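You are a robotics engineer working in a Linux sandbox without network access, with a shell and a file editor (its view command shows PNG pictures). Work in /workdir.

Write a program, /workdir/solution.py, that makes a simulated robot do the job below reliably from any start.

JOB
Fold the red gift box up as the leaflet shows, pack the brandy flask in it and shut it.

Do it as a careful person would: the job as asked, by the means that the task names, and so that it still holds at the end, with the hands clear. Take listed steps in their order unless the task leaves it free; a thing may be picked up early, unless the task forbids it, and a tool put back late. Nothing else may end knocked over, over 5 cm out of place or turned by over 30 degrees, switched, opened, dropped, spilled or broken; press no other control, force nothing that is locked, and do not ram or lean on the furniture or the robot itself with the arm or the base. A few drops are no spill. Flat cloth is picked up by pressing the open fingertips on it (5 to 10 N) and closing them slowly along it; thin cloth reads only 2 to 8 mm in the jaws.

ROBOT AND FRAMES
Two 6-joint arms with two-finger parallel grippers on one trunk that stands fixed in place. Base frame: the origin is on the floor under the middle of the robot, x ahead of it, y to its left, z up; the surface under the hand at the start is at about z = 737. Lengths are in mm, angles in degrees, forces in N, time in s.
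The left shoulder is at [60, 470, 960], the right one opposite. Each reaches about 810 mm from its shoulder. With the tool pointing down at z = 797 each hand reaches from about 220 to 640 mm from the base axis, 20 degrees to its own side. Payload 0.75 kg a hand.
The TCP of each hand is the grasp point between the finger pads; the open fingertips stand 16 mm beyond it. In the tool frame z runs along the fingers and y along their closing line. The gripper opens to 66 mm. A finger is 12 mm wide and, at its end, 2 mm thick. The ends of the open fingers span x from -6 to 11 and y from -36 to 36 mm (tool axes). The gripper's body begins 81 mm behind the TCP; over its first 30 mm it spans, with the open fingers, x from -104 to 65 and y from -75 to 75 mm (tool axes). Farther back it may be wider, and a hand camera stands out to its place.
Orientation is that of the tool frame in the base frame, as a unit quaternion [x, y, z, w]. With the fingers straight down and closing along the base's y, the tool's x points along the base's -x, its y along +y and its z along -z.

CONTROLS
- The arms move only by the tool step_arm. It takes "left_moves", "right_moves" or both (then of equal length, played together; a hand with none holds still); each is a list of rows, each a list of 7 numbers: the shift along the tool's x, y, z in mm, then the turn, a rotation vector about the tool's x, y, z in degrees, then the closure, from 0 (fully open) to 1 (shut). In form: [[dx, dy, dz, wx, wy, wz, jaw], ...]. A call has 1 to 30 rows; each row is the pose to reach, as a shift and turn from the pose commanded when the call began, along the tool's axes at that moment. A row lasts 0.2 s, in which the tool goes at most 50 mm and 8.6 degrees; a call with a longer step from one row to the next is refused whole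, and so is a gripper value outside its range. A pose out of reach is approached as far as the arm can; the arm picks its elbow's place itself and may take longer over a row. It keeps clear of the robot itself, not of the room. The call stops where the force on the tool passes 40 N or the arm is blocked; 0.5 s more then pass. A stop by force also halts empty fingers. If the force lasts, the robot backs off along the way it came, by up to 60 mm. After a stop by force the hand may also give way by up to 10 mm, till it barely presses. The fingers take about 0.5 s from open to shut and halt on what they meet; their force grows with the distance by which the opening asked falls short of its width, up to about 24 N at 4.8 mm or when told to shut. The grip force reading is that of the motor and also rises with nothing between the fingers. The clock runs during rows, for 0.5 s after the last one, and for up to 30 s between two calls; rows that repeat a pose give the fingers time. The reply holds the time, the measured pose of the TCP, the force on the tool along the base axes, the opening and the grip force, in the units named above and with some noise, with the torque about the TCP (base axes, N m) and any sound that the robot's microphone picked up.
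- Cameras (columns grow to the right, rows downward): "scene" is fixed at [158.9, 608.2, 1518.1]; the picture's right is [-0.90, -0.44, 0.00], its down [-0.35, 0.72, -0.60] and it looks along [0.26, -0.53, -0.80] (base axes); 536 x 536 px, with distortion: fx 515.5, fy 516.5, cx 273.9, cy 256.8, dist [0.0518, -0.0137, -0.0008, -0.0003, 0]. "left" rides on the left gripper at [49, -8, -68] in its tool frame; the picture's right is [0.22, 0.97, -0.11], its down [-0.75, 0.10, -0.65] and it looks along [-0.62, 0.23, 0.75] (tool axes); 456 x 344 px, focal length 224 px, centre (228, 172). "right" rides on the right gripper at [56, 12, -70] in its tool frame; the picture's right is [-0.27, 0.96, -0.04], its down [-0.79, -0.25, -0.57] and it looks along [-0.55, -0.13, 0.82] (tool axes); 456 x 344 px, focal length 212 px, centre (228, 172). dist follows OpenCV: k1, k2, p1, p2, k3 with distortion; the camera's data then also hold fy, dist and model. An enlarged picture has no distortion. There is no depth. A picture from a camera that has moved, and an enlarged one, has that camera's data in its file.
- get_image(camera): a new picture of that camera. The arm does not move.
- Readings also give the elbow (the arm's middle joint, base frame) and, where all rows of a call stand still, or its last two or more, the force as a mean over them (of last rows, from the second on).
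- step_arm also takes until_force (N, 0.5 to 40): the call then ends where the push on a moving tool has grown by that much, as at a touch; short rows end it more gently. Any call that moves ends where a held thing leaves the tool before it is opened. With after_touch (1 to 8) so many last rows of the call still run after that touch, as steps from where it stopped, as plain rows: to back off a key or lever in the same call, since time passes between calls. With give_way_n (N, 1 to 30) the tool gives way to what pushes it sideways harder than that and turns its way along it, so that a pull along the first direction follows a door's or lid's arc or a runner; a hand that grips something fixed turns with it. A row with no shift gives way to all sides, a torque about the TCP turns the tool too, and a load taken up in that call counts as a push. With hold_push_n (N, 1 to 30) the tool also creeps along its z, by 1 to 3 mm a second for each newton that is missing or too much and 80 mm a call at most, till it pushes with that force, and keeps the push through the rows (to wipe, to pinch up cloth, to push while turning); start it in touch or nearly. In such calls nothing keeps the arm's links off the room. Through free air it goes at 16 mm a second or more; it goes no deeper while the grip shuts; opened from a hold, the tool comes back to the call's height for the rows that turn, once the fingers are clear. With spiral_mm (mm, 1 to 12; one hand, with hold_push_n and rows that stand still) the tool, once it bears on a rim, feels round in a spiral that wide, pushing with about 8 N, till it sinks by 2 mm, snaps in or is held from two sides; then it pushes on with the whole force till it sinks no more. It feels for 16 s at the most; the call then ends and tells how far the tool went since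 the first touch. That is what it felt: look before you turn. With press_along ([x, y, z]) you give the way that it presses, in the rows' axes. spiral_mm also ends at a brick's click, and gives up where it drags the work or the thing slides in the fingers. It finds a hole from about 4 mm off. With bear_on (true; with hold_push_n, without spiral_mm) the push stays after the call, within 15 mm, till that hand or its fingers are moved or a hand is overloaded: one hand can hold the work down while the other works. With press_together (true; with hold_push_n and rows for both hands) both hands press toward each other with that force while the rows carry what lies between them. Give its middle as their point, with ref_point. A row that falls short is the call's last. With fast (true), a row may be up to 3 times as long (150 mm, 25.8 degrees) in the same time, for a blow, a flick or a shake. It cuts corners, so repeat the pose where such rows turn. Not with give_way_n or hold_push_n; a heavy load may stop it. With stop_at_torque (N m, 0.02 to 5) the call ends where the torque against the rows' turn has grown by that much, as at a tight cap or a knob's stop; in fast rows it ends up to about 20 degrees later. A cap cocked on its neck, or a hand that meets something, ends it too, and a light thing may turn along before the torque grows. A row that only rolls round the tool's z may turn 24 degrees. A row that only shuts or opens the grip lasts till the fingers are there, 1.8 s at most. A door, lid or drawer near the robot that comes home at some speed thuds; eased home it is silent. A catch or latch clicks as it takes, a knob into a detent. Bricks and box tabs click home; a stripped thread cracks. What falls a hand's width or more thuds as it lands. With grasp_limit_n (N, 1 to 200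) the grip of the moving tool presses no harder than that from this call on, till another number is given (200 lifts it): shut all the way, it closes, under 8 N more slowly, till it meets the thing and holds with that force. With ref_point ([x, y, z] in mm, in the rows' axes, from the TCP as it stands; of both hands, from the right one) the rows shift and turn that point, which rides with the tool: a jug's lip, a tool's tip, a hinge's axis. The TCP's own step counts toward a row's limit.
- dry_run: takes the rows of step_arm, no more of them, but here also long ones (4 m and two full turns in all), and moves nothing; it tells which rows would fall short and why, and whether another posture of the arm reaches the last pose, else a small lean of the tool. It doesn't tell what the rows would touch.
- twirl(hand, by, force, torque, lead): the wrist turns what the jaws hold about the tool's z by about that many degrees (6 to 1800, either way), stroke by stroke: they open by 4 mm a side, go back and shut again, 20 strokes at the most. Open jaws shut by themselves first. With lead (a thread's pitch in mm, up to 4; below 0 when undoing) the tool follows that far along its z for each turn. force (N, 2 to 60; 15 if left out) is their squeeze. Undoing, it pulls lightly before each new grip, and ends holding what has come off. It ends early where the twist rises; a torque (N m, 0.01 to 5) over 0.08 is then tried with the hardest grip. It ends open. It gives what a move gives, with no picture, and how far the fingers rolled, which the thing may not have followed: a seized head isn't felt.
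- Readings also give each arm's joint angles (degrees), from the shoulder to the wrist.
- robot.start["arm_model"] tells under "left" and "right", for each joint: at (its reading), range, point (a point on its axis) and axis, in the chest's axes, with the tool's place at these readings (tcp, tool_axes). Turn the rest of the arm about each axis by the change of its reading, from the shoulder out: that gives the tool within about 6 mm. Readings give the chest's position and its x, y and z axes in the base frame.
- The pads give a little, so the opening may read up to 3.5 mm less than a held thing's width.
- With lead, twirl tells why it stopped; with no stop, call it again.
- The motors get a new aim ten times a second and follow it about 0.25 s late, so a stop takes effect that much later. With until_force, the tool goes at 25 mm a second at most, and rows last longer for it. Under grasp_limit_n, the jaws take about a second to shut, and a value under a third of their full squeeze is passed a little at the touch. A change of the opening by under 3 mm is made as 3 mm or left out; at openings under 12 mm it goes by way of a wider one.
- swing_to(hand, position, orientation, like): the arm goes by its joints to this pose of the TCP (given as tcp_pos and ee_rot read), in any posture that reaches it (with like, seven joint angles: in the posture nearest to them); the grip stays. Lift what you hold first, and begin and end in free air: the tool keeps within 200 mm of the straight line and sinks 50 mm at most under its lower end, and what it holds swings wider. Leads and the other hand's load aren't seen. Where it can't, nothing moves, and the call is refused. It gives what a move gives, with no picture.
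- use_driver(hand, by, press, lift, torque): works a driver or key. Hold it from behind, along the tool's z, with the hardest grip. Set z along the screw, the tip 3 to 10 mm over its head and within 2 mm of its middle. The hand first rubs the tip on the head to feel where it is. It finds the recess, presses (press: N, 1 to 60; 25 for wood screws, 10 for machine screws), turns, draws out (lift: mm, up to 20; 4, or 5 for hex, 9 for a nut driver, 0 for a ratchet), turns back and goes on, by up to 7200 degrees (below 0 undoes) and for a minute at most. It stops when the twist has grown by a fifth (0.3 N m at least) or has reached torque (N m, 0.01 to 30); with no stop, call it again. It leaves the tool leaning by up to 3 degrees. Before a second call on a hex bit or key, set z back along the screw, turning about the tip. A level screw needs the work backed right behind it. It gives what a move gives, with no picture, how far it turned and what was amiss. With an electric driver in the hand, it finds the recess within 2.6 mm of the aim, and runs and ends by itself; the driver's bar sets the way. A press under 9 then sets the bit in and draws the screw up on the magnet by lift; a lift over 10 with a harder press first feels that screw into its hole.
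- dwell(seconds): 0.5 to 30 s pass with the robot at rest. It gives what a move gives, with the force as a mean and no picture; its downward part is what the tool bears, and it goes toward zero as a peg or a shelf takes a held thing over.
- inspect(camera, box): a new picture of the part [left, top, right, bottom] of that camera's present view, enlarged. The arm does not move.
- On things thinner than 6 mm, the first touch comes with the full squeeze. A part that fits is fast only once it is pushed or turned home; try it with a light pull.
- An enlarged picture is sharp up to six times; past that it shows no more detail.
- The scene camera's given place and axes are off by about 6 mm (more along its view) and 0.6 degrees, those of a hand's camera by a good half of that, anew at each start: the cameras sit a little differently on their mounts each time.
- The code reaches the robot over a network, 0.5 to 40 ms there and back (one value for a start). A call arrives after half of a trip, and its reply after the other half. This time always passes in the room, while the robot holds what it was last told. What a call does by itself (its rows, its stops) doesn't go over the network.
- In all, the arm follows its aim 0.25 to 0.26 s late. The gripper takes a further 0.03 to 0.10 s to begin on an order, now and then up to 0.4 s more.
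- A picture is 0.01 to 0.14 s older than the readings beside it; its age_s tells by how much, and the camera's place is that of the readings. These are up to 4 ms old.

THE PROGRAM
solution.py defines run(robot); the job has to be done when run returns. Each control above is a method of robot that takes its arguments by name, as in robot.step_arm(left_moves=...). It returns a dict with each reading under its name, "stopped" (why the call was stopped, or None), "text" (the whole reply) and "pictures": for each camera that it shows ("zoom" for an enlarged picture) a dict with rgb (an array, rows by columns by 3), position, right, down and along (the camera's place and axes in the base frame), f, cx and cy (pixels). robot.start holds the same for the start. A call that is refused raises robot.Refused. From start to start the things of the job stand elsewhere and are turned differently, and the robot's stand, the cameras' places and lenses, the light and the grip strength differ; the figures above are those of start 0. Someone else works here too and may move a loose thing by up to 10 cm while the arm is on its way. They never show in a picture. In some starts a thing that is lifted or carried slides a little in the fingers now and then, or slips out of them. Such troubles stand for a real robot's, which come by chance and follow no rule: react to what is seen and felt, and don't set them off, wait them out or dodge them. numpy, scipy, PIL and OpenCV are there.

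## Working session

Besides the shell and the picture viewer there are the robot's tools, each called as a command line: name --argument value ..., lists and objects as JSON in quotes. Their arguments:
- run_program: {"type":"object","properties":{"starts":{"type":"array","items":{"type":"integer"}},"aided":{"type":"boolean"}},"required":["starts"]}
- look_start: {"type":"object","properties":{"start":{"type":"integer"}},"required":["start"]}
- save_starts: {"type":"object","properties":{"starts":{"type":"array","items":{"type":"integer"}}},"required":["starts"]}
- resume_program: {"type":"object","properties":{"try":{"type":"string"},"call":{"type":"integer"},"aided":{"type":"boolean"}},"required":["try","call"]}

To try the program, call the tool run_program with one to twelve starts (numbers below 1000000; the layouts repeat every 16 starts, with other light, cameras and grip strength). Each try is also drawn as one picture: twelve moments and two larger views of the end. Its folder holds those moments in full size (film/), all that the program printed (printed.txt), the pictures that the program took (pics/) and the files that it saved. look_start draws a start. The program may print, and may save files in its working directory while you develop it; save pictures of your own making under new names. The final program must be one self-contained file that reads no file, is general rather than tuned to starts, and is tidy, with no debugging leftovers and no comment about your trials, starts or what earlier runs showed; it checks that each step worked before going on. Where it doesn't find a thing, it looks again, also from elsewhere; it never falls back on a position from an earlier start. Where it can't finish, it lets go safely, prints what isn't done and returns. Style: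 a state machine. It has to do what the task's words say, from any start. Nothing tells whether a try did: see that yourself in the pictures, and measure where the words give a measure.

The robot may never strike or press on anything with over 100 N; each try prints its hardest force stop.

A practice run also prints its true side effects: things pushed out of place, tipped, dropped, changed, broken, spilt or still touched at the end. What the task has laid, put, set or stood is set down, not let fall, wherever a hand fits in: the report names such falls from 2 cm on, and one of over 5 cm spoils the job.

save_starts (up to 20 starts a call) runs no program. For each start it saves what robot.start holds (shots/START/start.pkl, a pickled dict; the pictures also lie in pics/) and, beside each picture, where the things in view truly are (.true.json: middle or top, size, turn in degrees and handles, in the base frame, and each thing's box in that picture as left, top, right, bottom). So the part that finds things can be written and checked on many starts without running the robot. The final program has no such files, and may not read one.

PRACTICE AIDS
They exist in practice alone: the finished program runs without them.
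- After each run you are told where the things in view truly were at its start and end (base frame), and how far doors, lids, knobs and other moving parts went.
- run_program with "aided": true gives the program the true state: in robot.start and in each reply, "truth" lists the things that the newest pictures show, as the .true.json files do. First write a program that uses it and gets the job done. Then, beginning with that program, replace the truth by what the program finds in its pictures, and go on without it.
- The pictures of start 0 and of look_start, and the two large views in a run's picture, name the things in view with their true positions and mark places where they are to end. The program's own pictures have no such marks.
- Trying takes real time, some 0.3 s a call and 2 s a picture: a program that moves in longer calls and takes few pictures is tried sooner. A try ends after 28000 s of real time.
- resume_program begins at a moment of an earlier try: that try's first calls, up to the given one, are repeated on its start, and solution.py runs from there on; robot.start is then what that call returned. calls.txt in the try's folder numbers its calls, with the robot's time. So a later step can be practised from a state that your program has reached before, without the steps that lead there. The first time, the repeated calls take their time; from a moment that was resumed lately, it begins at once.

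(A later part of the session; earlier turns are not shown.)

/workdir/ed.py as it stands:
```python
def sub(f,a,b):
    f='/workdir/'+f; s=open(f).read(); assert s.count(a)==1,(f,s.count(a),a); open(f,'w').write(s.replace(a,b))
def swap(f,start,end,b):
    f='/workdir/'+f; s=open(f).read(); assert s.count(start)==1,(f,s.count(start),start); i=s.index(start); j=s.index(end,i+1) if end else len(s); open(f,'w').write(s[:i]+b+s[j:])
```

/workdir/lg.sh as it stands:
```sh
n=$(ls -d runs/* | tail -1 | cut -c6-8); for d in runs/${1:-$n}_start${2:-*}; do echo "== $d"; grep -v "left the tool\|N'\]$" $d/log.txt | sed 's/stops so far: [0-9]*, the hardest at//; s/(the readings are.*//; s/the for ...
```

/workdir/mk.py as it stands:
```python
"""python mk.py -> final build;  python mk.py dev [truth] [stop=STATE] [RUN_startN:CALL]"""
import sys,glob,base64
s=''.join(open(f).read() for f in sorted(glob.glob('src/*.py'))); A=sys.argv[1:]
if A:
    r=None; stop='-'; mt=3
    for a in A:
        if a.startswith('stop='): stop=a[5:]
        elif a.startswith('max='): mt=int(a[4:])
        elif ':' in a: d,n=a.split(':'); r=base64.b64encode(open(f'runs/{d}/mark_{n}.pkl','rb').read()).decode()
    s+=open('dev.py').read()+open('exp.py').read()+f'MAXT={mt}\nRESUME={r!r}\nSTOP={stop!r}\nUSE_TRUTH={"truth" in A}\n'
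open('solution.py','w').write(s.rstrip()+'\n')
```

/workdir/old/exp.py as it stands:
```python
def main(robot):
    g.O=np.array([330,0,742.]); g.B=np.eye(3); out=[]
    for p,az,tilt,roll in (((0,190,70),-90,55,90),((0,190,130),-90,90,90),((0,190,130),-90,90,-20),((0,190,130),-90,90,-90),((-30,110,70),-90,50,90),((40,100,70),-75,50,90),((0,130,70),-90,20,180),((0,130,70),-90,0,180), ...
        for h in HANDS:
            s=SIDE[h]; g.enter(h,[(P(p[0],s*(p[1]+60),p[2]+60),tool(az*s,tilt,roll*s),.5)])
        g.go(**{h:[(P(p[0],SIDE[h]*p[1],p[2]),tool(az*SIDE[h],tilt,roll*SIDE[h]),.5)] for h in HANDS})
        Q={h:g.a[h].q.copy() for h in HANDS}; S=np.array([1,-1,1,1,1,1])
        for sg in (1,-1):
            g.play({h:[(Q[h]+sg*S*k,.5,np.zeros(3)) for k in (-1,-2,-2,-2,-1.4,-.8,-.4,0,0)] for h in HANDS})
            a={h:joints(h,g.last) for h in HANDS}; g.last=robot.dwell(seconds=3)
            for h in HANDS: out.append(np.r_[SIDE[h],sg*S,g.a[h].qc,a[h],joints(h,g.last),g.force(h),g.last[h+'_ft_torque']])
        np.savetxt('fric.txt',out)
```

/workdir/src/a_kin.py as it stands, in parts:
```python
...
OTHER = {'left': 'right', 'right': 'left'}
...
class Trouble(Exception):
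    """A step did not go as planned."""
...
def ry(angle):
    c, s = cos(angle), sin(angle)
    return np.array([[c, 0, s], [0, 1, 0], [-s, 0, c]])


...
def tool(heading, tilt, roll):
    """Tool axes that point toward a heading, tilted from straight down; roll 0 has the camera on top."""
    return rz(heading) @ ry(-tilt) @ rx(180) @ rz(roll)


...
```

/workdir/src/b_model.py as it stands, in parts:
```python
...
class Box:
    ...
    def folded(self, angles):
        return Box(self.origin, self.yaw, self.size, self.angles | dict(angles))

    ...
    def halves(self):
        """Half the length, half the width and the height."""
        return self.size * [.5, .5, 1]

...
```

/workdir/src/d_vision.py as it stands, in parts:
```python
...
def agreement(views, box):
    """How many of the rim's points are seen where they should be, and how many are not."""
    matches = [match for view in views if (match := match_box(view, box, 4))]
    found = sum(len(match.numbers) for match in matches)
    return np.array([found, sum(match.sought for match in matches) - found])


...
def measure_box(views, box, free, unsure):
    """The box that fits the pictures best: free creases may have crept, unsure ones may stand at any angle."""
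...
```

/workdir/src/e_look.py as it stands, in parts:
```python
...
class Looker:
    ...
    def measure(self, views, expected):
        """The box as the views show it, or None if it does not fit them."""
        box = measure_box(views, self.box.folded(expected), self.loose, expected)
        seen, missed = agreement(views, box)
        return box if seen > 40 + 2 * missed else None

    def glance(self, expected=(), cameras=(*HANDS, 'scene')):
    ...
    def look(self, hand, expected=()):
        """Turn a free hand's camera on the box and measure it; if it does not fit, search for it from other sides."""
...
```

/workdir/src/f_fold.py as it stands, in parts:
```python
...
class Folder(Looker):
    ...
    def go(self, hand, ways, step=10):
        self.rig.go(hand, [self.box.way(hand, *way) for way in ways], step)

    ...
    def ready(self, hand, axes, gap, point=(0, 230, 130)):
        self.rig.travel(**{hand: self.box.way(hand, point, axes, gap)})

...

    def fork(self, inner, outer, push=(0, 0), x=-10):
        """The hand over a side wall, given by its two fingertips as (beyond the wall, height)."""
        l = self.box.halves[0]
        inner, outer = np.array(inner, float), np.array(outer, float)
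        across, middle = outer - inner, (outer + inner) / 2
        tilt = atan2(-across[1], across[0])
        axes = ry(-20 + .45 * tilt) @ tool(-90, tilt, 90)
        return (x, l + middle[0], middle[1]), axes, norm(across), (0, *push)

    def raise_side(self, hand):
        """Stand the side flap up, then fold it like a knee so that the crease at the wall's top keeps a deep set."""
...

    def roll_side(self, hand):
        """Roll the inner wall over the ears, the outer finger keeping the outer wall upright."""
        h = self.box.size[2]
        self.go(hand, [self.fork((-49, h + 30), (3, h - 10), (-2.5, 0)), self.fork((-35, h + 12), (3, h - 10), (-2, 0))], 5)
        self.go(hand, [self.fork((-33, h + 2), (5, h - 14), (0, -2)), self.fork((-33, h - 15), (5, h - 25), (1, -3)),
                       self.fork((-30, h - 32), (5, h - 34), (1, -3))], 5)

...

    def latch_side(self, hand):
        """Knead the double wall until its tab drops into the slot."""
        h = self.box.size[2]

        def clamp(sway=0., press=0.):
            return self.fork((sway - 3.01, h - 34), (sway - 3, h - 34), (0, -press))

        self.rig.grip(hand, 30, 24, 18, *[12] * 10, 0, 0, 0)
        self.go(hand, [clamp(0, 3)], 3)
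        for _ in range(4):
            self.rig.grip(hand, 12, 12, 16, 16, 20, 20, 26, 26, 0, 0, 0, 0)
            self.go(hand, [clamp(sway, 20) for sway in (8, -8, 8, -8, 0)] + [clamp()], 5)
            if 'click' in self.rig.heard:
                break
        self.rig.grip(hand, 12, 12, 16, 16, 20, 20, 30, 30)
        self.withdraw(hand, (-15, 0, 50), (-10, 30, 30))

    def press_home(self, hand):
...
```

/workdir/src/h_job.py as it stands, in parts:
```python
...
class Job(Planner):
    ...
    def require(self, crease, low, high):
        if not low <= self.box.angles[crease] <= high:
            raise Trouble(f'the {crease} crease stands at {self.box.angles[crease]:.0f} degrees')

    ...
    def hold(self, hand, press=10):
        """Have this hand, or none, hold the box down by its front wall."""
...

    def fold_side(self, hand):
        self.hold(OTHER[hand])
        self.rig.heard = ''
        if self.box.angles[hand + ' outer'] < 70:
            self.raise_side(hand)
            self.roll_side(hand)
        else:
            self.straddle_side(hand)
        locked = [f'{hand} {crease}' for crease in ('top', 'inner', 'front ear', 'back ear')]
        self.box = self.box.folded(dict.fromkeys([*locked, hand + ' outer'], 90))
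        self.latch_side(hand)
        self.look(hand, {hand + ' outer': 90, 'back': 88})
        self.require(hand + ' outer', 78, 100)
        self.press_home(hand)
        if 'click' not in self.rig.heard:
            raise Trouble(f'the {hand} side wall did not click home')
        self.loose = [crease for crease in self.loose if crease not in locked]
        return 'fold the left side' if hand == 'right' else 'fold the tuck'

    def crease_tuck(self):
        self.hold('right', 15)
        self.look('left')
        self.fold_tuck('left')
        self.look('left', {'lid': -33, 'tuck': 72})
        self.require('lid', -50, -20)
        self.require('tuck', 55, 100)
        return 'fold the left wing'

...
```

```bash
cd /workdir && cat > e.py <<'E'
from ed import *
sub('src/f_fold.py',"""    def fork(self, inner, outer, push=(0, 0), x=-10):
        \"\"\"The hand over a side wall, given by its two fingertips as (beyond the wall, height).\"\"\"
        l = self.box.halves[0]
""","""    def fork(self, inner, outer, push=(0, 0)):
        \"\"\"The hand over a side wall, leaning away from the lid, given by its fingertips as (beyond the wall, height).\"\"\"
        l, w, _ = self.box.halves
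""")
sub('src/f_fold.py',"""ry(-20 + .45 * tilt) @ tool(-90, tilt, 90)
        return (x, l""","""ry(-29 + .62 * tilt) @ tool(-90, tilt, 90)
        return (45 - w - tilt / 6, l""")
swap('src/f_fold.py',"\n    def roll_side(","    def latch_side",'''        self.go(hand, [self.fork((-49, h + 30), (3, h - 10), (-2.5, 0))], 5)

    def straddle_side(self, hand):
        """Come down over a side wall that stands but is not latched."""
        h = self.box.size[2]
        point, axes, gap, _ = self.fork((-35, h + 16), (11, h - 10))
        self.ready(hand, axes, gap, np.add(point, (-10, 50, 80)))
        self.go(hand, [(point, axes, gap)])

    def roll_side(self, hand):
        """Roll the inner wall over the ears, the outer finger keeping the outer wall upright."""
        h = self.box.size[2]
        self.go(hand, [self.fork((-35, h + 12), (3, h - 10), (-2, 0))], 5)
        self.go(hand, [self.fork((-33, h + 2), (5, h - 14), (0, -2)), self.fork((-33, h - 15), (5, h - 25), (1, -3)),
                       self.fork((-30, h - 31), (5, h - 33), (1, -3))], 5)

''')
sub('src/f_fold.py',"self.fork((sway - 3.01, h - 34), (sway - 3, h - 34)","self.fork((sway - 3.01, h - 33), (sway - 3, h - 33)")
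swap('src/h_job.py',"    def fold_side(","    def crease_tuck",'''    def fold_side(self, hand):
        self.hold(OTHER[hand])
        locked = ['front', 'back', *(f'{hand} {crease}' for crease in ('top', 'inner', 'front ear', 'back ear'))]
        if self.box.angles[hand + ' outer'] < 70:
            self.rig.heard = ''
            self.raise_side(hand)
        elif 'click' not in self.rig.heard:
            self.straddle_side(hand)
        if 'click' not in self.rig.heard:
            self.roll_side(hand)
            self.latch_side(hand)
        self.box = self.box.folded(dict.fromkeys(locked, 90))
        self.look(hand, {hand + ' outer': 90})
        self.require(hand + ' outer', 78, 100)
        self.press_home(hand)
        if 'click' not in self.rig.heard:
            raise Trouble(f'the {hand} side wall did not click home')
        self.box = self.box.folded(dict.fromkeys(locked, 90))
        self.loose = [crease for crease in self.loose if crease not in locked]
        return 'fold the left side' if hand == 'right' else 'fold the tuck'

''')
sub('src/e_look.py',"""        box = measure_box(views, self.box.folded(expected), self.loose, expected)
        seen, missed = agreement(views, box)
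        return box if seen > 40 + 2 * missed else None
""","""        for unsure in (expected, self.loose):
            box = measure_box(views, self.box.folded(expected), self.loose, unsure)
            seen, missed = agreement(views, box)
            if seen > 40 + 4 * missed:
                return box
        return None
""")
E
python e.py; cat fk.sh; cat fake.py | cut -c1-250; bash fk.sh 2>&1 | cut -c1-200 | tail -40
```

```text
(python fake.py 0 1 2 3 4 5 6 7 > /tmp/f1.txt 2>&1) & python fake.py 8 9 10 11 12 13 14 15 > /tmp/f2.txt 2>&1; wait; cat /tmp/f1.txt /tmp/f2.txt | cut -d'|' -f1 | tail -n 16; sed -n 2p /tmp/f1.txt | cut -d'|' -f2
"""python fake.py LAYOUTS: offline dry run; flags reach, beam, table, hand-hand and (in travel) hand-box clearances"""
import os; exec(open('/workdir/lib.py').read()); np.set_printoptions(precision=0)
class Fake(FakeRobot):
    class Refused(Exception): pass
    def any(s,**k): return {'text':'click','stopped':None,'pictures':{**s.start['pictures'],'zoom':s.start['pictures']['scene']}}
    inspect=dwell=get_image=step_arm=swing_to=any
Rig.joints=lambda g,h:g.arms[h].target if g.arms[h].target is not None else RESTING[h]
Rig.gap=lambda g,h:max(53 if j.state in('clear the table','pack the flask') else 2,g.arms[h].gap)
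class F(Job):
    lower_tip=lambda j,h:np.zeros(3)
    def picture(s,*a): pass
    view=picture
    def look_at_flask(s,*a): s.flask=s.flask or Place(s.box.origin,90)
    def measure(s,v,ex): return s.box.folded(ex)
    def nudge_route(s):
        h,W=super().nudge_route(); u=(W[0].tip-W[1].tip)/12; p=W[1].tip-4*u; r=p-s.box.rim().points.mean(0); a=np.degrees(np.cross(u,r)[2]/(GYRATION**2+r@r))*25*(len(W)-2)
        out.append(f'nudge {h[0]} at {s.box.local("left",p)[:2]} by {25*(len(W)-2)}'); s.box=s.box.moved(*(W[-1].tip+rz(a)@(s.box.origin-W[1].tip))[:2],s.box.yaw+a); out.append(f'{s.box.origin[:2]} {s.box.yaw:.0f}'); s.nudged=True; return h,W
    def packing_grip(s,f):
        g=super().packing_grip(f)
        if s.state=="pack the flask" and f is s.flask: out.append(f"pe{s.grip_ease(f,g):.0f}")
        return g
    def parking_move(s):
        g,p=super().parking_move(); out.append(f'park {g.hand[0]}{g.tilt},{g.along} e{s.grip_ease(s.flask,g):.0f} {p.origin[:2]}'); return g,p
    def survey(s):
        for h in HANDS: s.rig.swing(h,RESTING[h])
        z=L[2]-1.5; s.box=Box([L[0],L[1],z],L[3],L[4:7]); s.flask=Place(np.array([L[7],L[8],z]),L[9]); x,y,a,e=ROOM.get(i,(L[0]+300,L[1],0,L[0]-150))
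        s.leaflet=Place(np.array([x,y,z]),a); s.table=np.minimum((TABLE_X-e)*cos(a)+TABLE_Y*sin(a),TABLE_Y+440)
exec(open('fake_extra.py').read())
play=Rig.play
def checked(g,paths):
    f=sys._getframe(1); tr=f.f_code.co_name=='travel'
    while isinstance(f.f_locals.get('self'),Rig) or f.f_code.co_name in('go','go_both','ready','withdraw','face','look','rest'): f=f.f_back
    up=lambda k,v:v<6 and worst.__setitem__((f.f_code.co_name,k),min(worst.get((f.f_code.co_name,k),1e9),v))
    R=j.box.rim().points
    for i in range(0,max(map(len,paths.values())),2):
        A={}
        for h in HANDS:
            q,gap=paths[h][i][:2] if h in paths else (g.arms[h].target,g.arms[h].gap); A[h]=(*g.arms[h].pose(q),gap); P=hand_points(*A[h])
            if h in paths:
                up(h[0]+'table',P[:225,2].min()-j.box.origin[2]); up(h[0]+'beam',beam_distance(P)); up(h[0]+'q4',q[4]-2); up(h[0]+'reach',540-norm(chain(h,q)[2][3]-shoulder(h))); up(h[0]+'leaf',j.off_leaflet(P-(P[:,2:]-740)*[.5,0,0]))
                if tr: up(h[0]+'box',hand_distance(*A[h],R)-8)
        up('hands',min(hand_distance(*A[a],hand_points(*A[b])) for a,b in (HANDS,HANDS[::-1])))
    play(g,paths)
Rig.play=checked
for i in map(int,sys.argv[1:]):
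    L=LAY[i]; j=F(Fake()); j.state=next(iter(STATES)); worst={}; out=[]; t=time.time()
    try:
        for _ in range(30):
            if j.state: j.state=STATES[j.state](j)
    except Trouble as e: out.append(f'TROUBLE {j.state}: {e}')
    print(i,j.state or '',j.rolling.origin[:2],*out,'|',*[f'{a}.{b}={v:.0f}' for (a,b),v in worst.items()],f'{time.time()-t:.0f}s',flush=True)
0  [335.   0.] park r20,-15 e20 [ 520. -340.] pe28 
1  [335.   0.] park r0,-15 e30 [ 520. -340.] pe31 
2  [335.   0.] park r20,-15 e27 [ 520. -340.] nudge l at [190. 122.] by 100 [313. 189.] 2 pe31 
3  [285.   0.] park r40,-15 e11 [ 480. -340.] nudge l at [142. 113.] by 125 [278. 163.] -13 pe28 
4  [305.   0.] park r0,-15 e33 [ 500. -340.] pe22 
5  [350.   0.] park l54,-40 e-8 [ 460. -190.] park r0,-15 e13 [ 540. -340.] nudge l at [170. 115.] by 150 [322.  41.] 10 pe22 
6  [375.  15.] park r40,-15 e18 [ 560. -340.] nudge l at [169. 119.] by 150 [386.  88.] -3 pe20 
7  [285.  30.] park r54,-15 e7 [ 460. -340.] pe28 
8  [285.   0.] park r0,-15 e19 [ 460. -340.] pe28 
9  [285.  30.] park r0,-15 e16 [ 460. -340.] nudge l at [-21. 197.] by 150 [294.  40.] -34 pe28 
10  [335.   0.] park r0,-15 e24 [ 520. -340.] nudge l at [135. 109.] by 150 [342.  54.] 8 pe29 
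11  [335.   0.] park r0,-15 e27 [ 520. -340.] pe31 
12  [365.   0.] park r0,-15 e22 [ 560. -340.] nudge l at [182. 122.] by 150 [363.  78.] -0 pe20 
13  [335.   0.] park r0,-15 e0 [ 520. -340.] pe30 
14  [335.   0.] park r20,-15 e15 [ 520. -340.] pe30 
15  [335.   0.] park r40,-15 e12 [ 520. -340.] pe29 
 tip_lid.lreach=2 shut_lid.lbeam=5 5s
```

```bash
cd /workdir && python mk.py dev max=3
```

```text
(no output)
```

run_program --starts '[0,1,2,3,4,6]' --aided true

```text
start 0: the program ran to its end; ended at 1283 s after 579 calls; force stops 0; side effects: none; picture: runs/072_start0/film.png
truly, at the start (base frame, mm): red gift box middle [340.0, 188.0, 739.0], turned -91.0 degrees; brandy flask middle [429.0, -128.0, 750.0], turned 159.0 degrees; red gift box inside top [344.0, 188.0, 740.0], turned -91.0 degrees; red gift box left outer wall middle [342.0, 309.0, 739.0], turned to -0.0 degrees (shut 90.0, open 0.0); red gift box left wall top middle [343.0, 338.0, 739.0], turned to -0.0 degrees (shut 90.0, open 0.0); red gift box left inner wall middle [343.0, 366.0, 739.0], turned to 0.0 degrees (shut 90.0, open 0.0); red gift box left front ear middle [265.0, 304.0, 739.0], turned to -0.0 degrees (shut 90.0, open 0.0); red gift box left back ear middle [420.0, 302.0, 739.0], turned to 0.0 degrees (shut 90.0, open 0.0); red gift box front wall middle [261.0, 189.0, 739.0], turned to 0.0 degrees (shut 90.0, open 0.0); red gift box back wall middle [419.0, 186.0, 739.0], turned to -0.0 degrees (shut 90.0, open 0.0); red gift box right inner wall middle [337.0, 9.0, 739.0], turned to 0.0 degrees (shut 90.0, open 0.0); red gift box left lid wing middle [500.0, 288.0, 739.0], turned to 0.0 degrees (shut 90.0, open 0.0); red gift box right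 wall top middle [337.0, 37.0, 739.0], turned to -0.0 degrees (shut 90.0, open 0.0); red gift box right front ear middle [260.0, 74.0, 739.0], turned to -0.0 degrees (shut 90.0, open 0.0); red gift box right outer wall middle [338.0, 66.0, 739.0], turned to -0.0 degrees (shut 90.0, open 0.0); red gift box lid middle [497.0, 185.0, 739.0], turned to -0.0 degrees (shut 90.0, open 0.0)
truly, at the end (base frame, mm): red gift box middle [318.0, 21.0, 739.0], turned -95.0 degrees; brandy flask middle [325.0, 17.0, 753.0], turned -94.0 degrees; red gift box right wall top middle [310.0, -71.0, 790.0], turned to 89.6 degrees (shut 90.0, open 0.0); red gift box right outer wall middle [310.0, -74.0, 765.0], turned to 89.4 degrees (shut 90.0, open 0.0); red gift box right back ear middle [340.0, -73.0, 762.0], turned to 89.5 degrees (shut 90.0, open 0.0); red gift box right inner wall middle [310.0, -67.0, 765.0], turned to 89.6 degrees (shut 90.0, open 0.0); red gift box right lid wing middle [310.0, -63.0, 769.0], turned to 88.7 degrees (shut 90.0, open 0.0)
truly, parts that move: red gift box left outer wall turns from 90 (shut) to 0 (open) degrees: -0 at the start, -5.3 to 90.5 on the way, 89.5 at the end; red gift box left wall top turns from 90 (shut) to 0 (open) degrees: -0 at the start, -1.8 to 129.7 on the way, 94.1 at the end; red gift box left inner wall turns from 90 (shut) to 0 (open) degrees: 0 at the start, 0 to 102.3 on the way, 85.1 at the end; red gift box left front ear turns from 90 (shut) to 0 (open) degrees: -0 at the start, -0 to 157.6 on the way, 89.4 at the end; red gift box left back ear turns from 90 (shut) to 0 (open) degrees: 0 at the start, -4 to 150.8 on the way, 89.5 at the end; red gift box front wall turns from 90 (shut) to 0 (open) degrees: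 0 at the start, 0 to 91 on the way, 89.1 at the end; red gift box back wall turns from 90 (shut) to 0 (open) degrees: -0 at the start, -0.1 to 137.2 on the way, 91.4 at the end; red gift box right inner wall turns from 90 (shut) to 0 (open) degrees: 0 at the start, -1.6 to 123.3 on the way, 89.6 at the end
shut the lid: the lid crease stands at 82 degrees
shut the lid: a move ended early: out of reach
shut the lid: a move ended early: out of reach

start 1: the program ran to its end; ended at 1366 s after 595 calls; force stops 2, the hardest at 40 N; side effects: gift box lid is still touched; gift box flap is still touched; picture: runs/072_start1/film.png
truly, at the start (base frame, mm): red gift box middle [386.0, -28.0, 744.0], turned -104.0 degrees; brandy flask middle [417.0, -240.0, 755.0], turned -163.0 degrees; red gift box inside top [390.0, -29.0, 745.0], turned -104.0 degrees; red gift box left front ear middle [345.0, 97.0, 744.0], turned to -0.0 degrees (shut 90.0, open 0.0); red gift box left outer wall middle [414.0, 85.0, 744.0], turned to -0.0 degrees (shut 90.0, open 0.0); red gift box left wall top middle [420.0, 110.0, 744.0], turned to 0.0 degrees (shut 90.0, open 0.0); red gift box left inner wall middle [426.0, 134.0, 744.0], turned to 0.0 degrees (shut 90.0, open 0.0); red gift box front wall middle [317.0, -11.0, 744.0], turned to 0.0 degrees (shut 90.0, open 0.0); red gift box left back ear middle [481.0, 63.0, 744.0], turned to 0.0 degrees (shut 90.0, open 0.0); red gift box back wall middle [456.0, -46.0, 744.0], turned to -0.0 degrees (shut 90.0, open 0.0); red gift box left lid wing middle [548.0, 33.0, 744.0], turned to 0.0 degrees (shut 90.0, open 0.0); red gift box right inner wall middle [346.0, -191.0, 744.0], turned to 0.0 degrees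 (shut 90.0, open 0.0); red gift box right front ear middle [291.0, -120.0, 744.0], turned to -0.0 degrees (shut 90.0, open 0.0); red gift box right back ear middle [427.0, -154.0, 744.0], turned to 0.0 degrees (shut 90.0, open 0.0); red gift box right wall top middle [352.0, -167.0, 744.0], turned to 0.0 degrees (shut 90.0, open 0.0); red gift box right outer wall middle [358.0, -142.0, 744.0], turned to -0.0 degrees (shut 90.0, open 0.0)
truly, at the end (base frame, mm): red gift box middle [336.0, 32.0, 744.0], turned -73.0 degrees; brandy flask middle [333.0, 28.0, 758.0], turned -75.0 degrees; red gift box inside top [339.0, 33.0, 745.0], turned -73.0 degrees; red gift box tuck flap middle [299.0, 21.0, 800.0], turned to 115.3 degrees (shut 90.0, open 0.0); red gift box lid middle [339.0, 33.0, 804.0], turned to 70.8 degrees (shut 90.0, open 0.0); red gift box front wall middle [289.0, 18.0, 766.0], turned to 89.5 degrees (shut 90.0, open 0.0); red gift box right lid wing middle [358.0, -49.0, 789.0], turned to 87.6 degrees (shut 90.0, open 0.0); red gift box right wall top middle [362.0, -55.0, 788.0], turned to 93.8 degrees (shut 90.0, open 0.0); red gift box right front ear middle [335.0, -63.0, 765.0], turned to 89.4 degrees (shut 90.0, open 0.0); red gift box right inner wall middle [361.0, -52.0, 766.0], turned to 85.2 degrees (shut 90.0, open 0.0); red gift box right outer wall middle [363.0, -59.0, 766.0], turned to 89.4 degrees (shut 90.0, open 0.0); red gift box back wall middle [383.0, 46.0, 766.0], turned to 90.4 degrees (shut 90.0, open 0.0); red gift box right back ear middle [388.0, -47.0, 765.0], turned to 89.4 degrees (shut 90.0, open 0.0); red gift box left lid wing middle [310.0, 111.0, 789.0], turned to 87.6 degrees (shut 90.0, open 0.0); red gift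 box left outer wall middle [309.0, 122.0, 766.0], turned to 89.4 degrees (shut 90.0, open 0.0); red gift box left back ear middle [337.0, 127.0, 765.0], turned to 89.4 degrees (shut 90.0, open 0.0)
truly, parts that move: red gift box left front ear turns from 90 (shut) to 0 (open) degrees: -0 at the start, -0.3 to 155.2 on the way, 89.4 at the end; red gift box left outer wall turns from 90 (shut) to 0 (open) degrees: -0 at the start, -2.9 to 90.5 on the way, 89.4 at the end; red gift box left wall top turns from 90 (shut) to 0 (open) degrees: 0 at the start, -2.3 to 131.7 on the way, 94.3 at the end; red gift box left inner wall turns from 90 (shut) to 0 (open) degrees: 0 at the start, 0 to 109.5 on the way, 84.8 at the end; red gift box front wall turns from 90 (shut) to 0 (open) degrees: 0 at the start, 0 to 92.9 on the way, 89.5 at the end; red gift box left back ear turns from 90 (shut) to 0 (open) degrees: 0 at the start, -4.3 to 152.6 on the way, 89.4 at the end; red gift box back wall turns from 90 (shut) to 0 (open) degrees: -0 at the start, -0 to 137.4 on the way, 90.4 at the end; red gift box left lid wing turns from 90 (shut) to 0 (open) degrees: 0 at the start, -2.3 to 111.7 on the way, 87.6 at the end
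fold the right side: a move ended early: stopped in row 8 (right hand): the force on the tool passed its limit at 40 N (the readings are from after the stop); the commanded pose is now the measured one
fold the right side: a move ended early: stopped in row 8 (right hand): the force on the tool passed its limit at 40 N (the readings are from after the stop); the commanded pose is now the measured one
shut the lid: a move ended early: out of reach

start 2: the program ran to its end; ended at 821 s after 345 calls; force stops 1, the hardest at 40 N; side effects: none; picture: runs/072_start2/film.png
truly, at the start (base frame, mm): red gift box middle [344.0, 239.0, 746.0], turned -71.0 degrees; brandy flask middle [519.0, -239.0, 757.0], turned -21.0 degrees; red gift box inside top [348.0, 240.0, 748.0], turned -71.0 degrees; red gift box front wall middle [266.0, 213.0, 746.0], turned to 0.0 degrees (shut 90.0, open 0.0); red gift box back wall middle [423.0, 265.0, 746.0], turned to -0.0 degrees (shut 90.0, open 0.0); red gift box left outer wall middle [307.0, 349.0, 746.0], turned to -0.0 degrees (shut 90.0, open 0.0); red gift box right front ear middle [302.0, 110.0, 746.0], turned to -0.0 degrees (shut 90.0, open 0.0); red gift box left front ear middle [233.0, 317.0, 746.0], turned to -0.0 degrees (shut 90.0, open 0.0); red gift box right outer wall middle [381.0, 129.0, 746.0], turned to -0.0 degrees (shut 90.0, open 0.0); red gift box left back ear middle [386.0, 368.0, 746.0], turned to 0.0 degrees (shut 90.0, open 0.0); red gift box right inner wall middle [400.0, 72.0, 746.0], turned to -0.0 degrees (shut 90.0, open 0.0); red gift box left wall top middle [298.0, 378.0, 746.0], turned to -0.0 degrees (shut 90.0, open 0.0); red gift box right back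 ear middle [456.0, 161.0, 746.0], turned to 0.0 degrees (shut 90.0, open 0.0); red gift box right wall top middle [391.0, 100.0, 746.0], turned to -0.0 degrees (shut 90.0, open 0.0); red gift box left inner wall middle [288.0, 406.0, 746.0], turned to -0.0 degrees (shut 90.0, open 0.0); red gift box lid middle [499.0, 291.0, 746.0], turned to -0.0 degrees (shut 90.0, open 0.0)
truly, at the end (base frame, mm): red gift box middle [370.0, 8.0, 746.0], turned -96.0 degrees; brandy flask middle [515.0, -319.0, 757.0], turned 79.0 degrees; red gift box inside top [375.0, 7.0, 748.0], turned -96.0 degrees; red gift box right inner wall middle [356.0, -120.0, 806.0], turned to 66.8 degrees (shut 90.0, open 0.0); red gift box right lid wing middle [433.0, -97.0, 854.0], turned to -1.4 degrees (shut 90.0, open 0.0); red gift box right wall top middle [355.0, -127.0, 779.0], turned to 9.7 degrees (shut 90.0, open 0.0); red gift box right outer wall middle [358.0, -103.0, 762.0], turned to 34.0 degrees (shut 90.0, open 0.0); red gift box right back ear middle [398.0, -84.0, 777.0], turned to 83.9 degrees (shut 90.0, open 0.0); red gift box tuck flap middle [451.0, -1.0, 929.0], turned to 1.2 degrees (shut 90.0, open 0.0); red gift box right front ear middle [310.0, -68.0, 781.0], turned to 97.2 degrees (shut 90.0, open 0.0)
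truly, parts that move: red gift box front wall turns from 90 (shut) to 0 (open) degrees: 0 at the start, 0 to 92.6 on the way, 53.5 at the end; red gift box back wall turns from 90 (shut) to 0 (open) degrees: -0 at the start, -0.1 to 137.1 on the way, 76.6 at the end; red gift box left outer wall turns from 90 (shut) to 0 (open) degrees: -0 at the start, -11.9 to 24.4 on the way, 7.4 at the end; red gift box right front ear turns from 90 (shut) to 0 (open) degrees: -0 at the start, -0 to 164.9 on the way, 97.2 at the end; red gift box left front ear turns from 90 (shut) to 0 (open) degrees: -0 at the start, -0 to 156.2 on the way, 91.5 at the end; red gift box right outer wall turns from 90 (shut) to 0 (open) degrees: -0 at the start, -3.9 to 88.3 on the way, 34 at the end; red gift box left back ear turns from 90 (shut) to 0 (open) degrees: 0 at the start, -3.7 to 150.6 on the way, 88.1 at the end; red gift box right inner wall turns from 90 (shut) to 0 (open) degrees: -0 at the start, -0 to 120.2 on the way, 66.8 at the end
fold the left ears: the card is not flat between the fingers of the right hand
fold the right side: a move ended early: stopped in row 10 (right hand): the force on the tool passed its limit at 40 N (the readings are from after the stop); the commanded pose is now the measured one
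fold the right side: the box was not recognised

start 3: the program ran to its end; ended at 375 s after 185 calls; force stops 3, the hardest at 52 N; side effects: none; picture: runs/072_start3/film.png
truly, at the start (base frame, mm): red gift box middle [276.0, 203.0, 743.0], turned -75.0 degrees; brandy flask middle [449.0, 6.0, 754.0], turned 12.0 degrees; red gift box inside top [280.0, 204.0, 745.0], turned -75.0 degrees; red gift box right inner wall middle [322.0, 35.0, 743.0], turned to -0.0 degrees (shut 90.0, open 0.0); red gift box right wall top middle [314.0, 63.0, 743.0], turned to -0.0 degrees (shut 90.0, open 0.0); red gift box right outer wall middle [306.0, 92.0, 743.0], turned to -0.0 degrees (shut 90.0, open 0.0); red gift box right front ear middle [228.0, 78.0, 743.0], turned to -0.0 degrees (shut 90.0, open 0.0); red gift box right back ear middle [381.0, 120.0, 743.0], turned to 0.0 degrees (shut 90.0, open 0.0); red gift box front wall middle [199.0, 182.0, 743.0], turned to 0.0 degrees (shut 90.0, open 0.0); red gift box right lid wing middle [456.0, 153.0, 743.0], turned to 0.0 degrees (shut 90.0, open 0.0); red gift box back wall middle [354.0, 225.0, 743.0], turned to -0.0 degrees (shut 90.0, open 0.0); red gift box left lid wing middle [405.0, 339.0, 743.0], turned to 0.0 degrees (shut 90.0, open 0.0); red gift box left back ear middle [323.0, 328.0, 743.0], turned to 0.0 degrees (shut 90.0, open 0.0); red gift box lid middle [429.0, 246.0, 743.0], turned to -0.0 degrees (shut 90.0, open 0.0); red gift box left wall top middle [237.0, 343.0, 743.0], turned to -0.0 degrees (shut 90.0, open 0.0); red gift box left outer wall middle [245.0, 314.0, 743.0], turned to -0.0 degrees (shut 90.0, open 0.0)
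truly, at the end (base frame, mm): red gift box middle [282.0, 198.0, 743.0], turned -80.0 degrees; brandy flask middle [598.0, -311.0, 754.0], turned -13.0 degrees; red gift box inside top [286.0, 199.0, 745.0], turned -80.0 degrees; red gift box left inner wall middle [253.0, 370.0, 747.0], turned to 7.3 degrees (shut 90.0, open 0.0); red gift box left wall top middle [258.0, 342.0, 744.0], turned to 0.1 degrees (shut 90.0, open 0.0); red gift box left back ear middle [342.0, 318.0, 743.0], turned to 0.0 degrees (shut 90.0, open 0.0); red gift box left outer wall middle [263.0, 312.0, 743.0], turned to 0.2 degrees (shut 90.0, open 0.0); red gift box left lid wing middle [425.0, 320.0, 743.0], turned to 0.0 degrees (shut 90.0, open 0.0)
truly, parts that move: red gift box right inner wall turns from 90 (shut) to 0 (open) degrees: -0 at the start, -0 to -0 on the way, -0 at the end; red gift box right wall top turns from 90 (shut) to 0 (open) degrees: -0 at the start, -0 to 0.3 on the way, 0.3 at the end; red gift box right outer wall turns from 90 (shut) to 0 (open) degrees: -0 at the start, -0 to -0 on the way, -0 at the end; red gift box right front ear turns from 90 (shut) to 0 (open) degrees: -0 at the start, -0 to -0 on the way, 0 at the end; red gift box right back ear turns from 90 (shut) to 0 (open) degrees: 0 at the start, 0 to 0 on the way, 0 at the end; red gift box front wall turns from 90 (shut) to 0 (open) degrees: 0 at the start, 0 to 0 on the way, 0 at the end; red gift box right lid wing turns from 90 (shut) to 0 (open) degrees: 0 at the start, 0 to 0 on the way, 0 at the end; red gift box back wall turns from 90 (shut) to 0 (open) degrees: -0 at the start, -0 to -0 on the way, 0 at the end
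fetch the blank: a move ended early: stopped in row 9 (left hand): the force on the tool passed its limit at 40 N (the readings are from after the stop); the commanded pose is now the measured one
fetch the blank: a move ended early: stopped in row 12 (left hand): the force on the tool passed its limit at 50 N (the readings are from after the stop); the commanded pose is now the measured one
fetch the blank: a move ended early: stopped in row 10 (left hand): the force on the tool passed its limit at 52 N (the readings are from after the stop); the commanded pose is now the measured one

start 4: the program ran to its end; ended at 1228 s after 530 calls; force stops 0; side effects: none; picture: runs/072_start4/film.png
truly, at the start (base frame, mm): red gift box middle [289.0, 98.0, 745.0], turned -99.0 degrees; brandy flask middle [391.0, -246.0, 756.0], turned 98.0 degrees; red gift box inside top [294.0, 97.0, 746.0], turned -99.0 degrees; red gift box left back ear middle [384.0, 203.0, 745.0], turned to 0.0 degrees (shut 90.0, open 0.0); red gift box left outer wall middle [307.0, 218.0, 745.0], turned to -0.0 degrees (shut 90.0, open 0.0); red gift box left wall top middle [311.0, 245.0, 745.0], turned to 0.0 degrees (shut 90.0, open 0.0); red gift box left inner wall middle [315.0, 271.0, 745.0], turned to 0.0 degrees (shut 90.0, open 0.0); red gift box left lid wing middle [462.0, 176.0, 745.0], turned to 0.0 degrees (shut 90.0, open 0.0); red gift box back wall middle [368.0, 86.0, 745.0], turned to -0.0 degrees (shut 90.0, open 0.0); red gift box right inner wall middle [264.0, -75.0, 745.0], turned to 0.0 degrees (shut 90.0, open 0.0); red gift box left front ear middle [230.0, 226.0, 745.0], turned to -0.0 degrees (shut 90.0, open 0.0); red gift box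 right wall top middle [267.0, -49.0, 745.0], turned to 0.0 degrees (shut 90.0, open 0.0); red gift box right back ear middle [349.0, -30.0, 745.0], turned to 0.0 degrees (shut 90.0, open 0.0); red gift box lid middle [445.0, 75.0, 745.0], turned to -0.0 degrees (shut 90.0, open 0.0); red gift box right outer wall middle [271.0, -22.0, 745.0], turned to -0.0 degrees (shut 90.0, open 0.0); red gift box front wall middle [211.0, 110.0, 745.0], turned to 0.0 degrees (shut 90.0, open 0.0)
truly, at the end (base frame, mm): red gift box middle [354.0, 16.0, 745.0], turned -90.0 degrees; brandy flask middle [415.0, -401.0, 756.0], turned 41.0 degrees; red gift box inside top [359.0, 16.0, 746.0], turned -90.0 degrees; red gift box right lid wing middle [428.0, -80.0, 846.0], turned to 57.7 degrees (shut 90.0, open 0.0); red gift box right wall top middle [354.0, -78.0, 793.0], turned to 82.4 degrees (shut 90.0, open 0.0); red gift box right outer wall middle [354.0, -82.0, 769.0], turned to 89.4 degrees (shut 90.0, open 0.0); red gift box right front ear middle [322.0, -78.0, 767.0], turned to 89.5 degrees (shut 90.0, open 0.0); red gift box right inner wall middle [354.0, -75.0, 770.0], turned to 96.7 degrees (shut 90.0, open 0.0); red gift box right back ear middle [386.0, -78.0, 767.0], turned to 89.5 degrees (shut 90.0, open 0.0)
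truly, parts that move: red gift box left back ear turns from 90 (shut) to 0 (open) degrees: 0 at the start, -3.9 to 152.4 on the way, 89.5 at the end; red gift box left outer wall turns from 90 (shut) to 0 (open) degrees: -0 at the start, -5.9 to 90.5 on the way, 89.4 at the end; red gift box left wall top turns from 90 (shut) to 0 (open) degrees: 0 at the start, -3.5 to 132.9 on the way, 88.9 at the end; red gift box left inner wall turns from 90 (shut) to 0 (open) degrees: 0 at the start, 0 to 108.5 on the way, 90.2 at the end; red gift box left lid wing turns from 90 (shut) to 0 (open) degrees: 0 at the start, -4.1 to 102.6 on the way, 57.5 at the end; red gift box back wall turns from 90 (shut) to 0 (open) degrees: -0 at the start, -0 to 137.2 on the way, 89.3 at the end; red gift box right inner wall turns from 90 (shut) to 0 (open) degrees: 0 at the start, 0 to 119.5 on the way, 96.7 at the end; red gift box left front ear turns from 90 (shut) to 0 (open) degrees: -0 at the start, -0 to 154.7 on the way, 89.5 at the end
pack the flask: the right hand cannot reach [ 392. -373.  772.]
pack the flask: the right hand cannot reach [ 389. -366.  772.]
pack the flask: the right hand cannot reach [ 391. -374.  772.]

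start 6: the program ran to its end; ended at 1335 s after 608 calls; force stops 0; side effects: none; picture: runs/072_start6/film.png
truly, at the start (base frame, mm): red gift box middle [430.0, 172.0, 734.0], turned -68.0 degrees; brandy flask middle [504.0, -69.0, 745.0], turned 79.0 degrees; red gift box inside top [434.0, 174.0, 736.0], turned -68.0 degrees; red gift box right front ear middle [405.0, 41.0, 734.0], turned to -0.0 degrees (shut 90.0, open 0.0); red gift box left wall top middle [377.0, 307.0, 734.0], turned to 0.0 degrees (shut 90.0, open 0.0); red gift box left inner wall middle [368.0, 331.0, 734.0], turned to 0.0 degrees (shut 90.0, open 0.0); red gift box left outer wall middle [387.0, 282.0, 734.0], turned to -0.0 degrees (shut 90.0, open 0.0); red gift box left front ear middle [322.0, 250.0, 734.0], turned to -0.0 degrees (shut 90.0, open 0.0); red gift box right inner wall middle [493.0, 14.0, 734.0], turned to 0.0 degrees (shut 90.0, open 0.0); red gift box right wall top middle [484.0, 38.0, 734.0], turned to 0.0 degrees (shut 90.0, open 0.0); red gift box right outer wall middle [474.0, 63.0, 734.0], turned to -0.0 degrees (shut 90.0, open 0.0); red gift box left back ear middle [456.0, 303.0, 734.0], turned to 0.0 degrees (shut 90.0, open 0.0); red gift box front wall middle [362.0, 146.0, 734.0], turned to 0.0 degrees (shut 90.0, open 0.0); red gift box back wall middle [499.0, 200.0, 734.0], turned to -0.0 degrees (shut 90.0, open 0.0); red gift box left lid wing middle [530.0, 319.0, 734.0], turned to 0.0 degrees (shut 90.0, open 0.0); red gift box lid middle [565.0, 226.0, 734.0], turned to -0.0 degrees (shut 90.0, open 0.0)
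truly, at the end (base frame, mm): red gift box middle [345.0, 20.0, 734.0], turned -89.0 degrees; red gift box inside top [349.0, 20.0, 736.0], turned -89.0 degrees; red gift box right wall top middle [346.0, -71.0, 781.0], turned to 94.1 degrees (shut 90.0, open 0.0); red gift box right outer wall middle [346.0, -74.0, 758.0], turned to 89.4 degrees (shut 90.0, open 0.0); red gift box right front ear middle [317.0, -71.0, 757.0], turned to 89.4 degrees (shut 90.0, open 0.0)
truly, parts that move: red gift box right front ear turns from 90 (shut) to 0 (open) degrees: -0 at the start, -0 to 157.5 on the way, 89.4 at the end; red gift box left wall top turns from 90 (shut) to 0 (open) degrees: 0 at the start, -1.9 to 134.4 on the way, 95 at the end; red gift box left inner wall turns from 90 (shut) to 0 (open) degrees: 0 at the start, 0 to 109.2 on the way, 84.1 at the end; red gift box left outer wall turns from 90 (shut) to 0 (open) degrees: -0 at the start, -7.5 to 90.5 on the way, 89.4 at the end; red gift box left front ear turns from 90 (shut) to 0 (open) degrees: -0 at the start, -0 to 154.3 on the way, 89.4 at the end; red gift box right inner wall turns from 90 (shut) to 0 (open) degrees: 0 at the start, 0 to 121.3 on the way, 85 at the end; red gift box right wall top turns from 90 (shut) to 0 (open) degrees: 0 at the start, -3.2 to 136.5 on the way, 94.1 at the end; red gift box right outer wall turns from 90 (shut) to 0 (open) degrees: -0 at the start, -4.2 to 90.5 on the way, 89.4 at the end
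fold the left ears: the card is not flat between the fingers of the right hand
pack the flask: a move ended early: stopped in row 11 (right hand): the held thing left the tool; the commanded pose is now the measured one
shut the lid: the lid crease stands at 84 degrees
```

```bash
cd /workdir; bash lg.sh 072 | cut -c1-250
```

```text
== runs/072_start0
#0 things; box [342. 187. 737.] -1 [192. 106.  52.] flask (array([ 432., -130.]), 160) leaf [665. 150.] 0 edge 240
#67 table; #84 table; #85 blank; #112 walls; #148 ears; #182 ears; #220 side;   TEXT 243 ['heard: click']
#258 side;   TEXT 295 ['heard: click']
   look15 err [210  17] [ 0. -1. -0.] lo:100/89
#311 tuck;    look16 err [211  17] [-0. -1.  0.] lo:99/90
   look17 err [241  17] [ 1. -1. -1.] lo:98/90
#330 wing;    look18 err [271  17] [ 0. -1. -0.] lo:99/90
#344 wing;    look19 err [379  17] [ 0. -1. -1.] lw:46/58 lo:99/90
   look20 err [255   9] [ 0.  2. -0.] lw:49/58
   look21 err [276  10] [ 0.  1. -1.] lw:49/58
#376 flask;    look22 err [328   6] [ 0. -1.  0.] lw:46/58
#409 flask; #410 in;    look23 err [434  12] [-0.  1.  0.] rw:47/58 lw:49/58
   look24 err [447  25] [ 0. -1.  0.] lw:46/58 rw:50/58
   look25 err [370  40] [ 0. -1. -0.] tuck:73/88
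   look26 err [350  24] [-0.  1. -0.] lw:114/108 tuck:75/89
   look27 err [254  22] [-0.  2.  0.] tuck:77/86
   look28 err [245  12] [ 0.  1. -1.] lw:94/105
   look29 err [203   6] [-1.  1. -1.] lw:96/103
#471 lid;    look32 err [372  12] [-1. -1. -0.] lid:82/91 tuck:121/88
  TROUBLE 512 ['shut_box', 'require'] the lid crease stands at 82 degrees
   look33 err [398  11] [-1. -1. -0.] rw:59/89 lid:83/91 tuck:126/88 lw:55/89
#521 lid;    look34 err [263  13] [ 0. -1.  1.] rw:59/89 lid:83/91 tuck:126/88 lw:53/89
  TEXT 534 ["left hand out of reach, approached as far as the arm can: row 11 (row 11: the arm would meet the robot's body; short by 16.0 mm and 4.0 degrees)"]
  TROUBLE 534 ['shut_box', 'shut_lid', 'go', 'go'] a move ended early: out of reach
   look35 err [382  14] [-2. -1. -0.] rw:57/89 lid:83/91 tuck:125/88 lw:43/89
#550 lid;    look36 err [256  17] [-1. -1. -0.] rw:57/89 lid:82/91 tuck:125/88 lw:45/89
  TEXT 563 ["left hand out of reach, approached as far as the arm can: row 11 (row 11: the arm would meet the robot's body; short by 10.0 mm and 3.0 degrees)"]
  TROUBLE 563 ['shut_box', 'shut_lid', 'go', 'go'] a move ended early: out of reach
   look37 err [372  12] [-2. -0. -0.] rw:57/89 lid:83/91 tuck:123/88 lw:45/89
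#579 lid; 
== runs/072_start1
#0 things; box [382. -27. 740.] -14 [189.  98.  45.] flask (array([ 415., -240.]), -160) leaf [650. 125.] 5 edge 250
#79 table; #96 table; #97 blank; #124 walls; #160 ears; #194 ears;    look11 err [280   9] [ 0.  2. -0.] lbe:94/90
#232 side;   TEXT 241 [' 40 N', 'stopped in row 8 (right hand):  at 40 N 
  TROUBLE 241 ['<lambda>', 'fold_side', 'raise_side', 'go'] a move ended early: stopped in row 8 (right hand):  at 40 N (the reading
   look12 err [353  16] [ 0.  1. -0.] ri:82/8 ro:31/24 lbe:60/90
#257 side;    look13 err [358  16] [-1.  0. -0.] lbe:60/90
   look14 err [303   8] [-0.  1. -0.] lfe:95/91 lbe:60/90 ro:30/23 ri:82/8
  TEXT 280 [' 40 N', 'stopped in row 8 (right hand):  at 40 N 
  TROUBLE 280 ['<lambda>', 'fold_side', 'raise_side', 'go'] a move ended early: stopped in row 8 (right hand):  at 40 N (the reading
   look15 err [350  10] [ 0.  1. -0.] ri:78/8 ro:26/17
#296 side;    look17 err [320   9] [ 1.  2. -0.] lfe:95/91 lbe:94/90 ro:26/17 ri:79/8
   look18 err [233  10] [ 0.  2. -1.] lfe:97/91 lbe:95/89
#345 side;    look19 err [364   5] [-0.  1. -0.] lfe:96/91 lbe:93/89
#393 tuck; #411 wing; #425 wing;    look25 err [434  19] [-0.  1.  0.] lw:48/56
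   look26 err [306   7] [ 0.  1. -0.] lw:48/56
   look27 err [308  13] [ 0.  2. -0.] lw:47/56
#457 flask;    look28 err [426  13] [0. 2. 0.] lw:49/56
#487 flask; #488 in;    look29 err [439   6] [ 0.  1. -0.] lw:48/56
   look30 err [435  23] [ 1.  2. -0.] lw:51/56
   look31 err [359  34] [ 0.  2. -0.] ro:83/89
   look32 err [333  29] [-0.  1.  0.] ro:82/89
   look33 err [247  16] [-1.  0. -1.] ro:80/89
   look34 err [247  12] [-1.  0.  0.] ro:78/89
   look35 err [257  10] [-0.  1. -1.] tuck:81/76 ro:74/89
   look36 err [324  35] [-1.  1. -0.] ro:71/89 tuck:78/72 lw:68/86
#549 lid;    look37 err [257  16] [-1.  1.  0.] ro:71/89 lw:65/86
  TROUBLE 581 ['shut_box', 'shut_lid', 'go', 'go'] a move ended early: out of reach
   look38 err [213  12] [-1.  1. -0.] tuck:76/115 lid:102/71 rw:-17/88 lw:65/88
#595 lid; 
== runs/072_start2
#0 things; box [349. 244. 744.] 18 [178. 110.  55.] flask (array([ 525., -232.]), -20) leaf [670. 195.] -7 edge 215
#63 table; #80 table; #81 blank;    look0 NO FIT
#97 blank; #124 walls;    look4 err [222   5] [3. 0. 1.] lfe:4/0
   look5 err [204   7] [4. 2. 0.]
#160 ears;   TROUBLE 168 ['<lambda>', 'fold_ears', 'hold', 'take_front_wall'] the card is not flat between the fingers of the right hand
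   look7 err [222   4] [2. 2. 1.] lw:-5/0
#180 ears; #214 ears;    look12 err [242  17] [2. 0. 0.] rfe:20/1
   look13 err [206  26] [ 3. -1.  1.] rfe:20/1 rbe:21/-1
   look14 err [219  20] [ 3. -0.  1.] rfe:101/97 rbe:21/-1
#252 side;   TEXT 256 [' 40 N', 'stopped in row 10 (right hand):  at 40 N 
  TROUBLE 256 ['<lambda>', 'fold_side', 'raise_side', 'go'] a move ended early: stopped in row 10 (right hand):  at 40 N (the readin
   look16 err [229   7] [2. 2. 0.] tuck:7/1 lw:-10/0 lbe:74/88
#272 side;    look17 err [258  12] [3. 0. 0.] lbe:75/88
   look18 err [232  18] [3. 1. 1.] lbe:76/88
   look19 NO FIT
   look20 NO FIT
   look21 NO FIT
  TROUBLE 333 ['<lambda>', 'fold_side', 'look'] the box was not recognised
   look22 err [197  11] [ 2.  2. -0.] ri:-19/67 tuck:7/1
#345 side; 
== runs/072_start3
#0 things; box [280. 199. 742.] 15 [176. 106.  54.] flask (array([452.,   0.]), 10) leaf [620. 230.] 5 edge 215
#77 table; #87 table; #103 table; #104 blank;   TEXT 107 [' 40 N', 'stopped in row 9 (left hand):  at 40 N 
  TROUBLE 107 ['fetch_blank', 'nudge_blank', 'go', 'move'] a move ended early: stopped in row 9 (left hand):  at 40 N (the readings
   look0 err [178  16] [ 1.  0. -0.] lw:-5/0 back:5/-0 tuck:-11/0 rbe:7/0 ro:8/0
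#121 blank;    look1 err [196   3] [ 1.  0. -0.] lw:-5/0 front:4/0 back:5/-0 tuck:-13/0 ro:9/0 rbe:8/0
#131 blank;    look2 err [187   7] [ 1.  1. -0.] ro:9/-0 ri:-9/-0 rbe:8/0 back:5/0 front:4/0
  TEXT 141 [' 50 N', 'stopped in row 12 (left hand):  at 50 N 
  TROUBLE 141 ['fetch_blank', 'take_flap', 'pinch_flap', 'scoop'] a move ended early: stopped in row 12 (left hand):  at 50 N (the reading
   look3 err [200   5] [ 1.  1. -0.] front:4/0 tuck:-13/-0 ro:9/-0 rbe:9/0
#156 blank;    look4 err [186   7] [ 1.  1. -0.] ro:9/-0 ri:-9/-0 rbe:9/0 front:4/0
  TEXT 170 [' 52 N', 'stopped in row 10 (left hand):  at 52 N 
  TROUBLE 170 ['fetch_blank', 'take_flap', 'pinch_flap', 'scoop'] a move ended early: stopped in row 10 (left hand):  at 52 N (the reading
   look5 err [200   4] [ 1.  1. -0.] lw:-5/0 front:4/0 back:4/0 tuck:-15/0 ro:10/-0 rbe:9/0
#185 blank; 
== runs/072_start4
#0 things; box [289.  98. 742.] -8 [195. 111.  48.] flask (array([ 390., -245.]), 100) leaf [600. 130.] -7 edge 180
#83 table; #100 table; #101 blank; #136 walls; #180 ears; #214 ears; #252 side;   TEXT 272 ['heard: click']
#287 side;   TEXT 321 ['heard: click']
#337 tuck; #356 wing; #370 wing; #402 flask;   TROUBLE 416 ['pack_flask', 'carry_flask', 'go', 'move'] the right hand cannot reach [ 392. -373.  772.]
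#430 flask;   TROUBLE 466 ['pack_flask', 'carry_flask', 'go', 'move'] the right hand cannot reach [ 389. -366.  772.]
#480 flask;   TROUBLE 516 ['pack_flask', 'carry_flask', 'go', 'move'] the right hand cannot reach [ 391. -374.  772.]
#530 flask; 
== runs/072_start6
#0 things; box [429. 172. 735.] 22 [189.  99.  47.] flask (array([502., -70.]), 80) leaf [670. 330.] 6 edge 295
#72 table; #88 table; #89 blank;    look0 NO FIT
#106 blank; #133 walls; #169 ears;   TROUBLE 177 ['<lambda>', 'fold_ears', 'hold', 'take_front_wall'] the card is not flat between the fingers of the right hand
#189 ears; #223 ears; #261 side;   TEXT 280 ['heard: click']
#296 side;   TEXT 333 ['heard: click']
#350 tuck; #368 wing; #382 wing;    look23 err [365   7] [ 2. -2.  1.] lw:46/57 tuck:62/72
   look24 err [230   6] [2. 0. 1.] lw:50/57
   look25 err [220   9] [2. 1. 1.] lw:53/57
#414 flask;    look26 err [412   9] [ 2.  1. -0.] lw:63/57
#444 flask; #497 flask; #498 in;    look28 err [357   6] [ 1.  1. -0.] tuck:60/72
   look29 err [372  19] [2. 1. 0.] tuck:60/72
   look30 err [316  19] [2. 0. 0.] tuck:48/91
   look31 err [308  36] [1. 1. 1.] tuck:49/89
   look32 err [262  33] [ 0. -0.  1.] tuck:50/88
   look33 err [278  22] [ 0. -1.  0.] tuck:49/83
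   look34 err [210  15] [-0. -1.  1.] tuck:48/77
   look35 err [299  30] [-0.  0.  1.] tuck:49/72
#556 lid;    look36 err [220  35] [-0. -2.  0.] ro:85/89 tuck:50/72
   look37 err [367   8] [-0.  0.  0.] lid:84/91 tuck:99/88
  TROUBLE 599 ['shut_box', 'require'] the lid crease stands at 84 degrees
   look38 err [358  13] [0. 1. 0.] rw:54/88 lid:81/91 tuck:104/88
#608 lid; 
```

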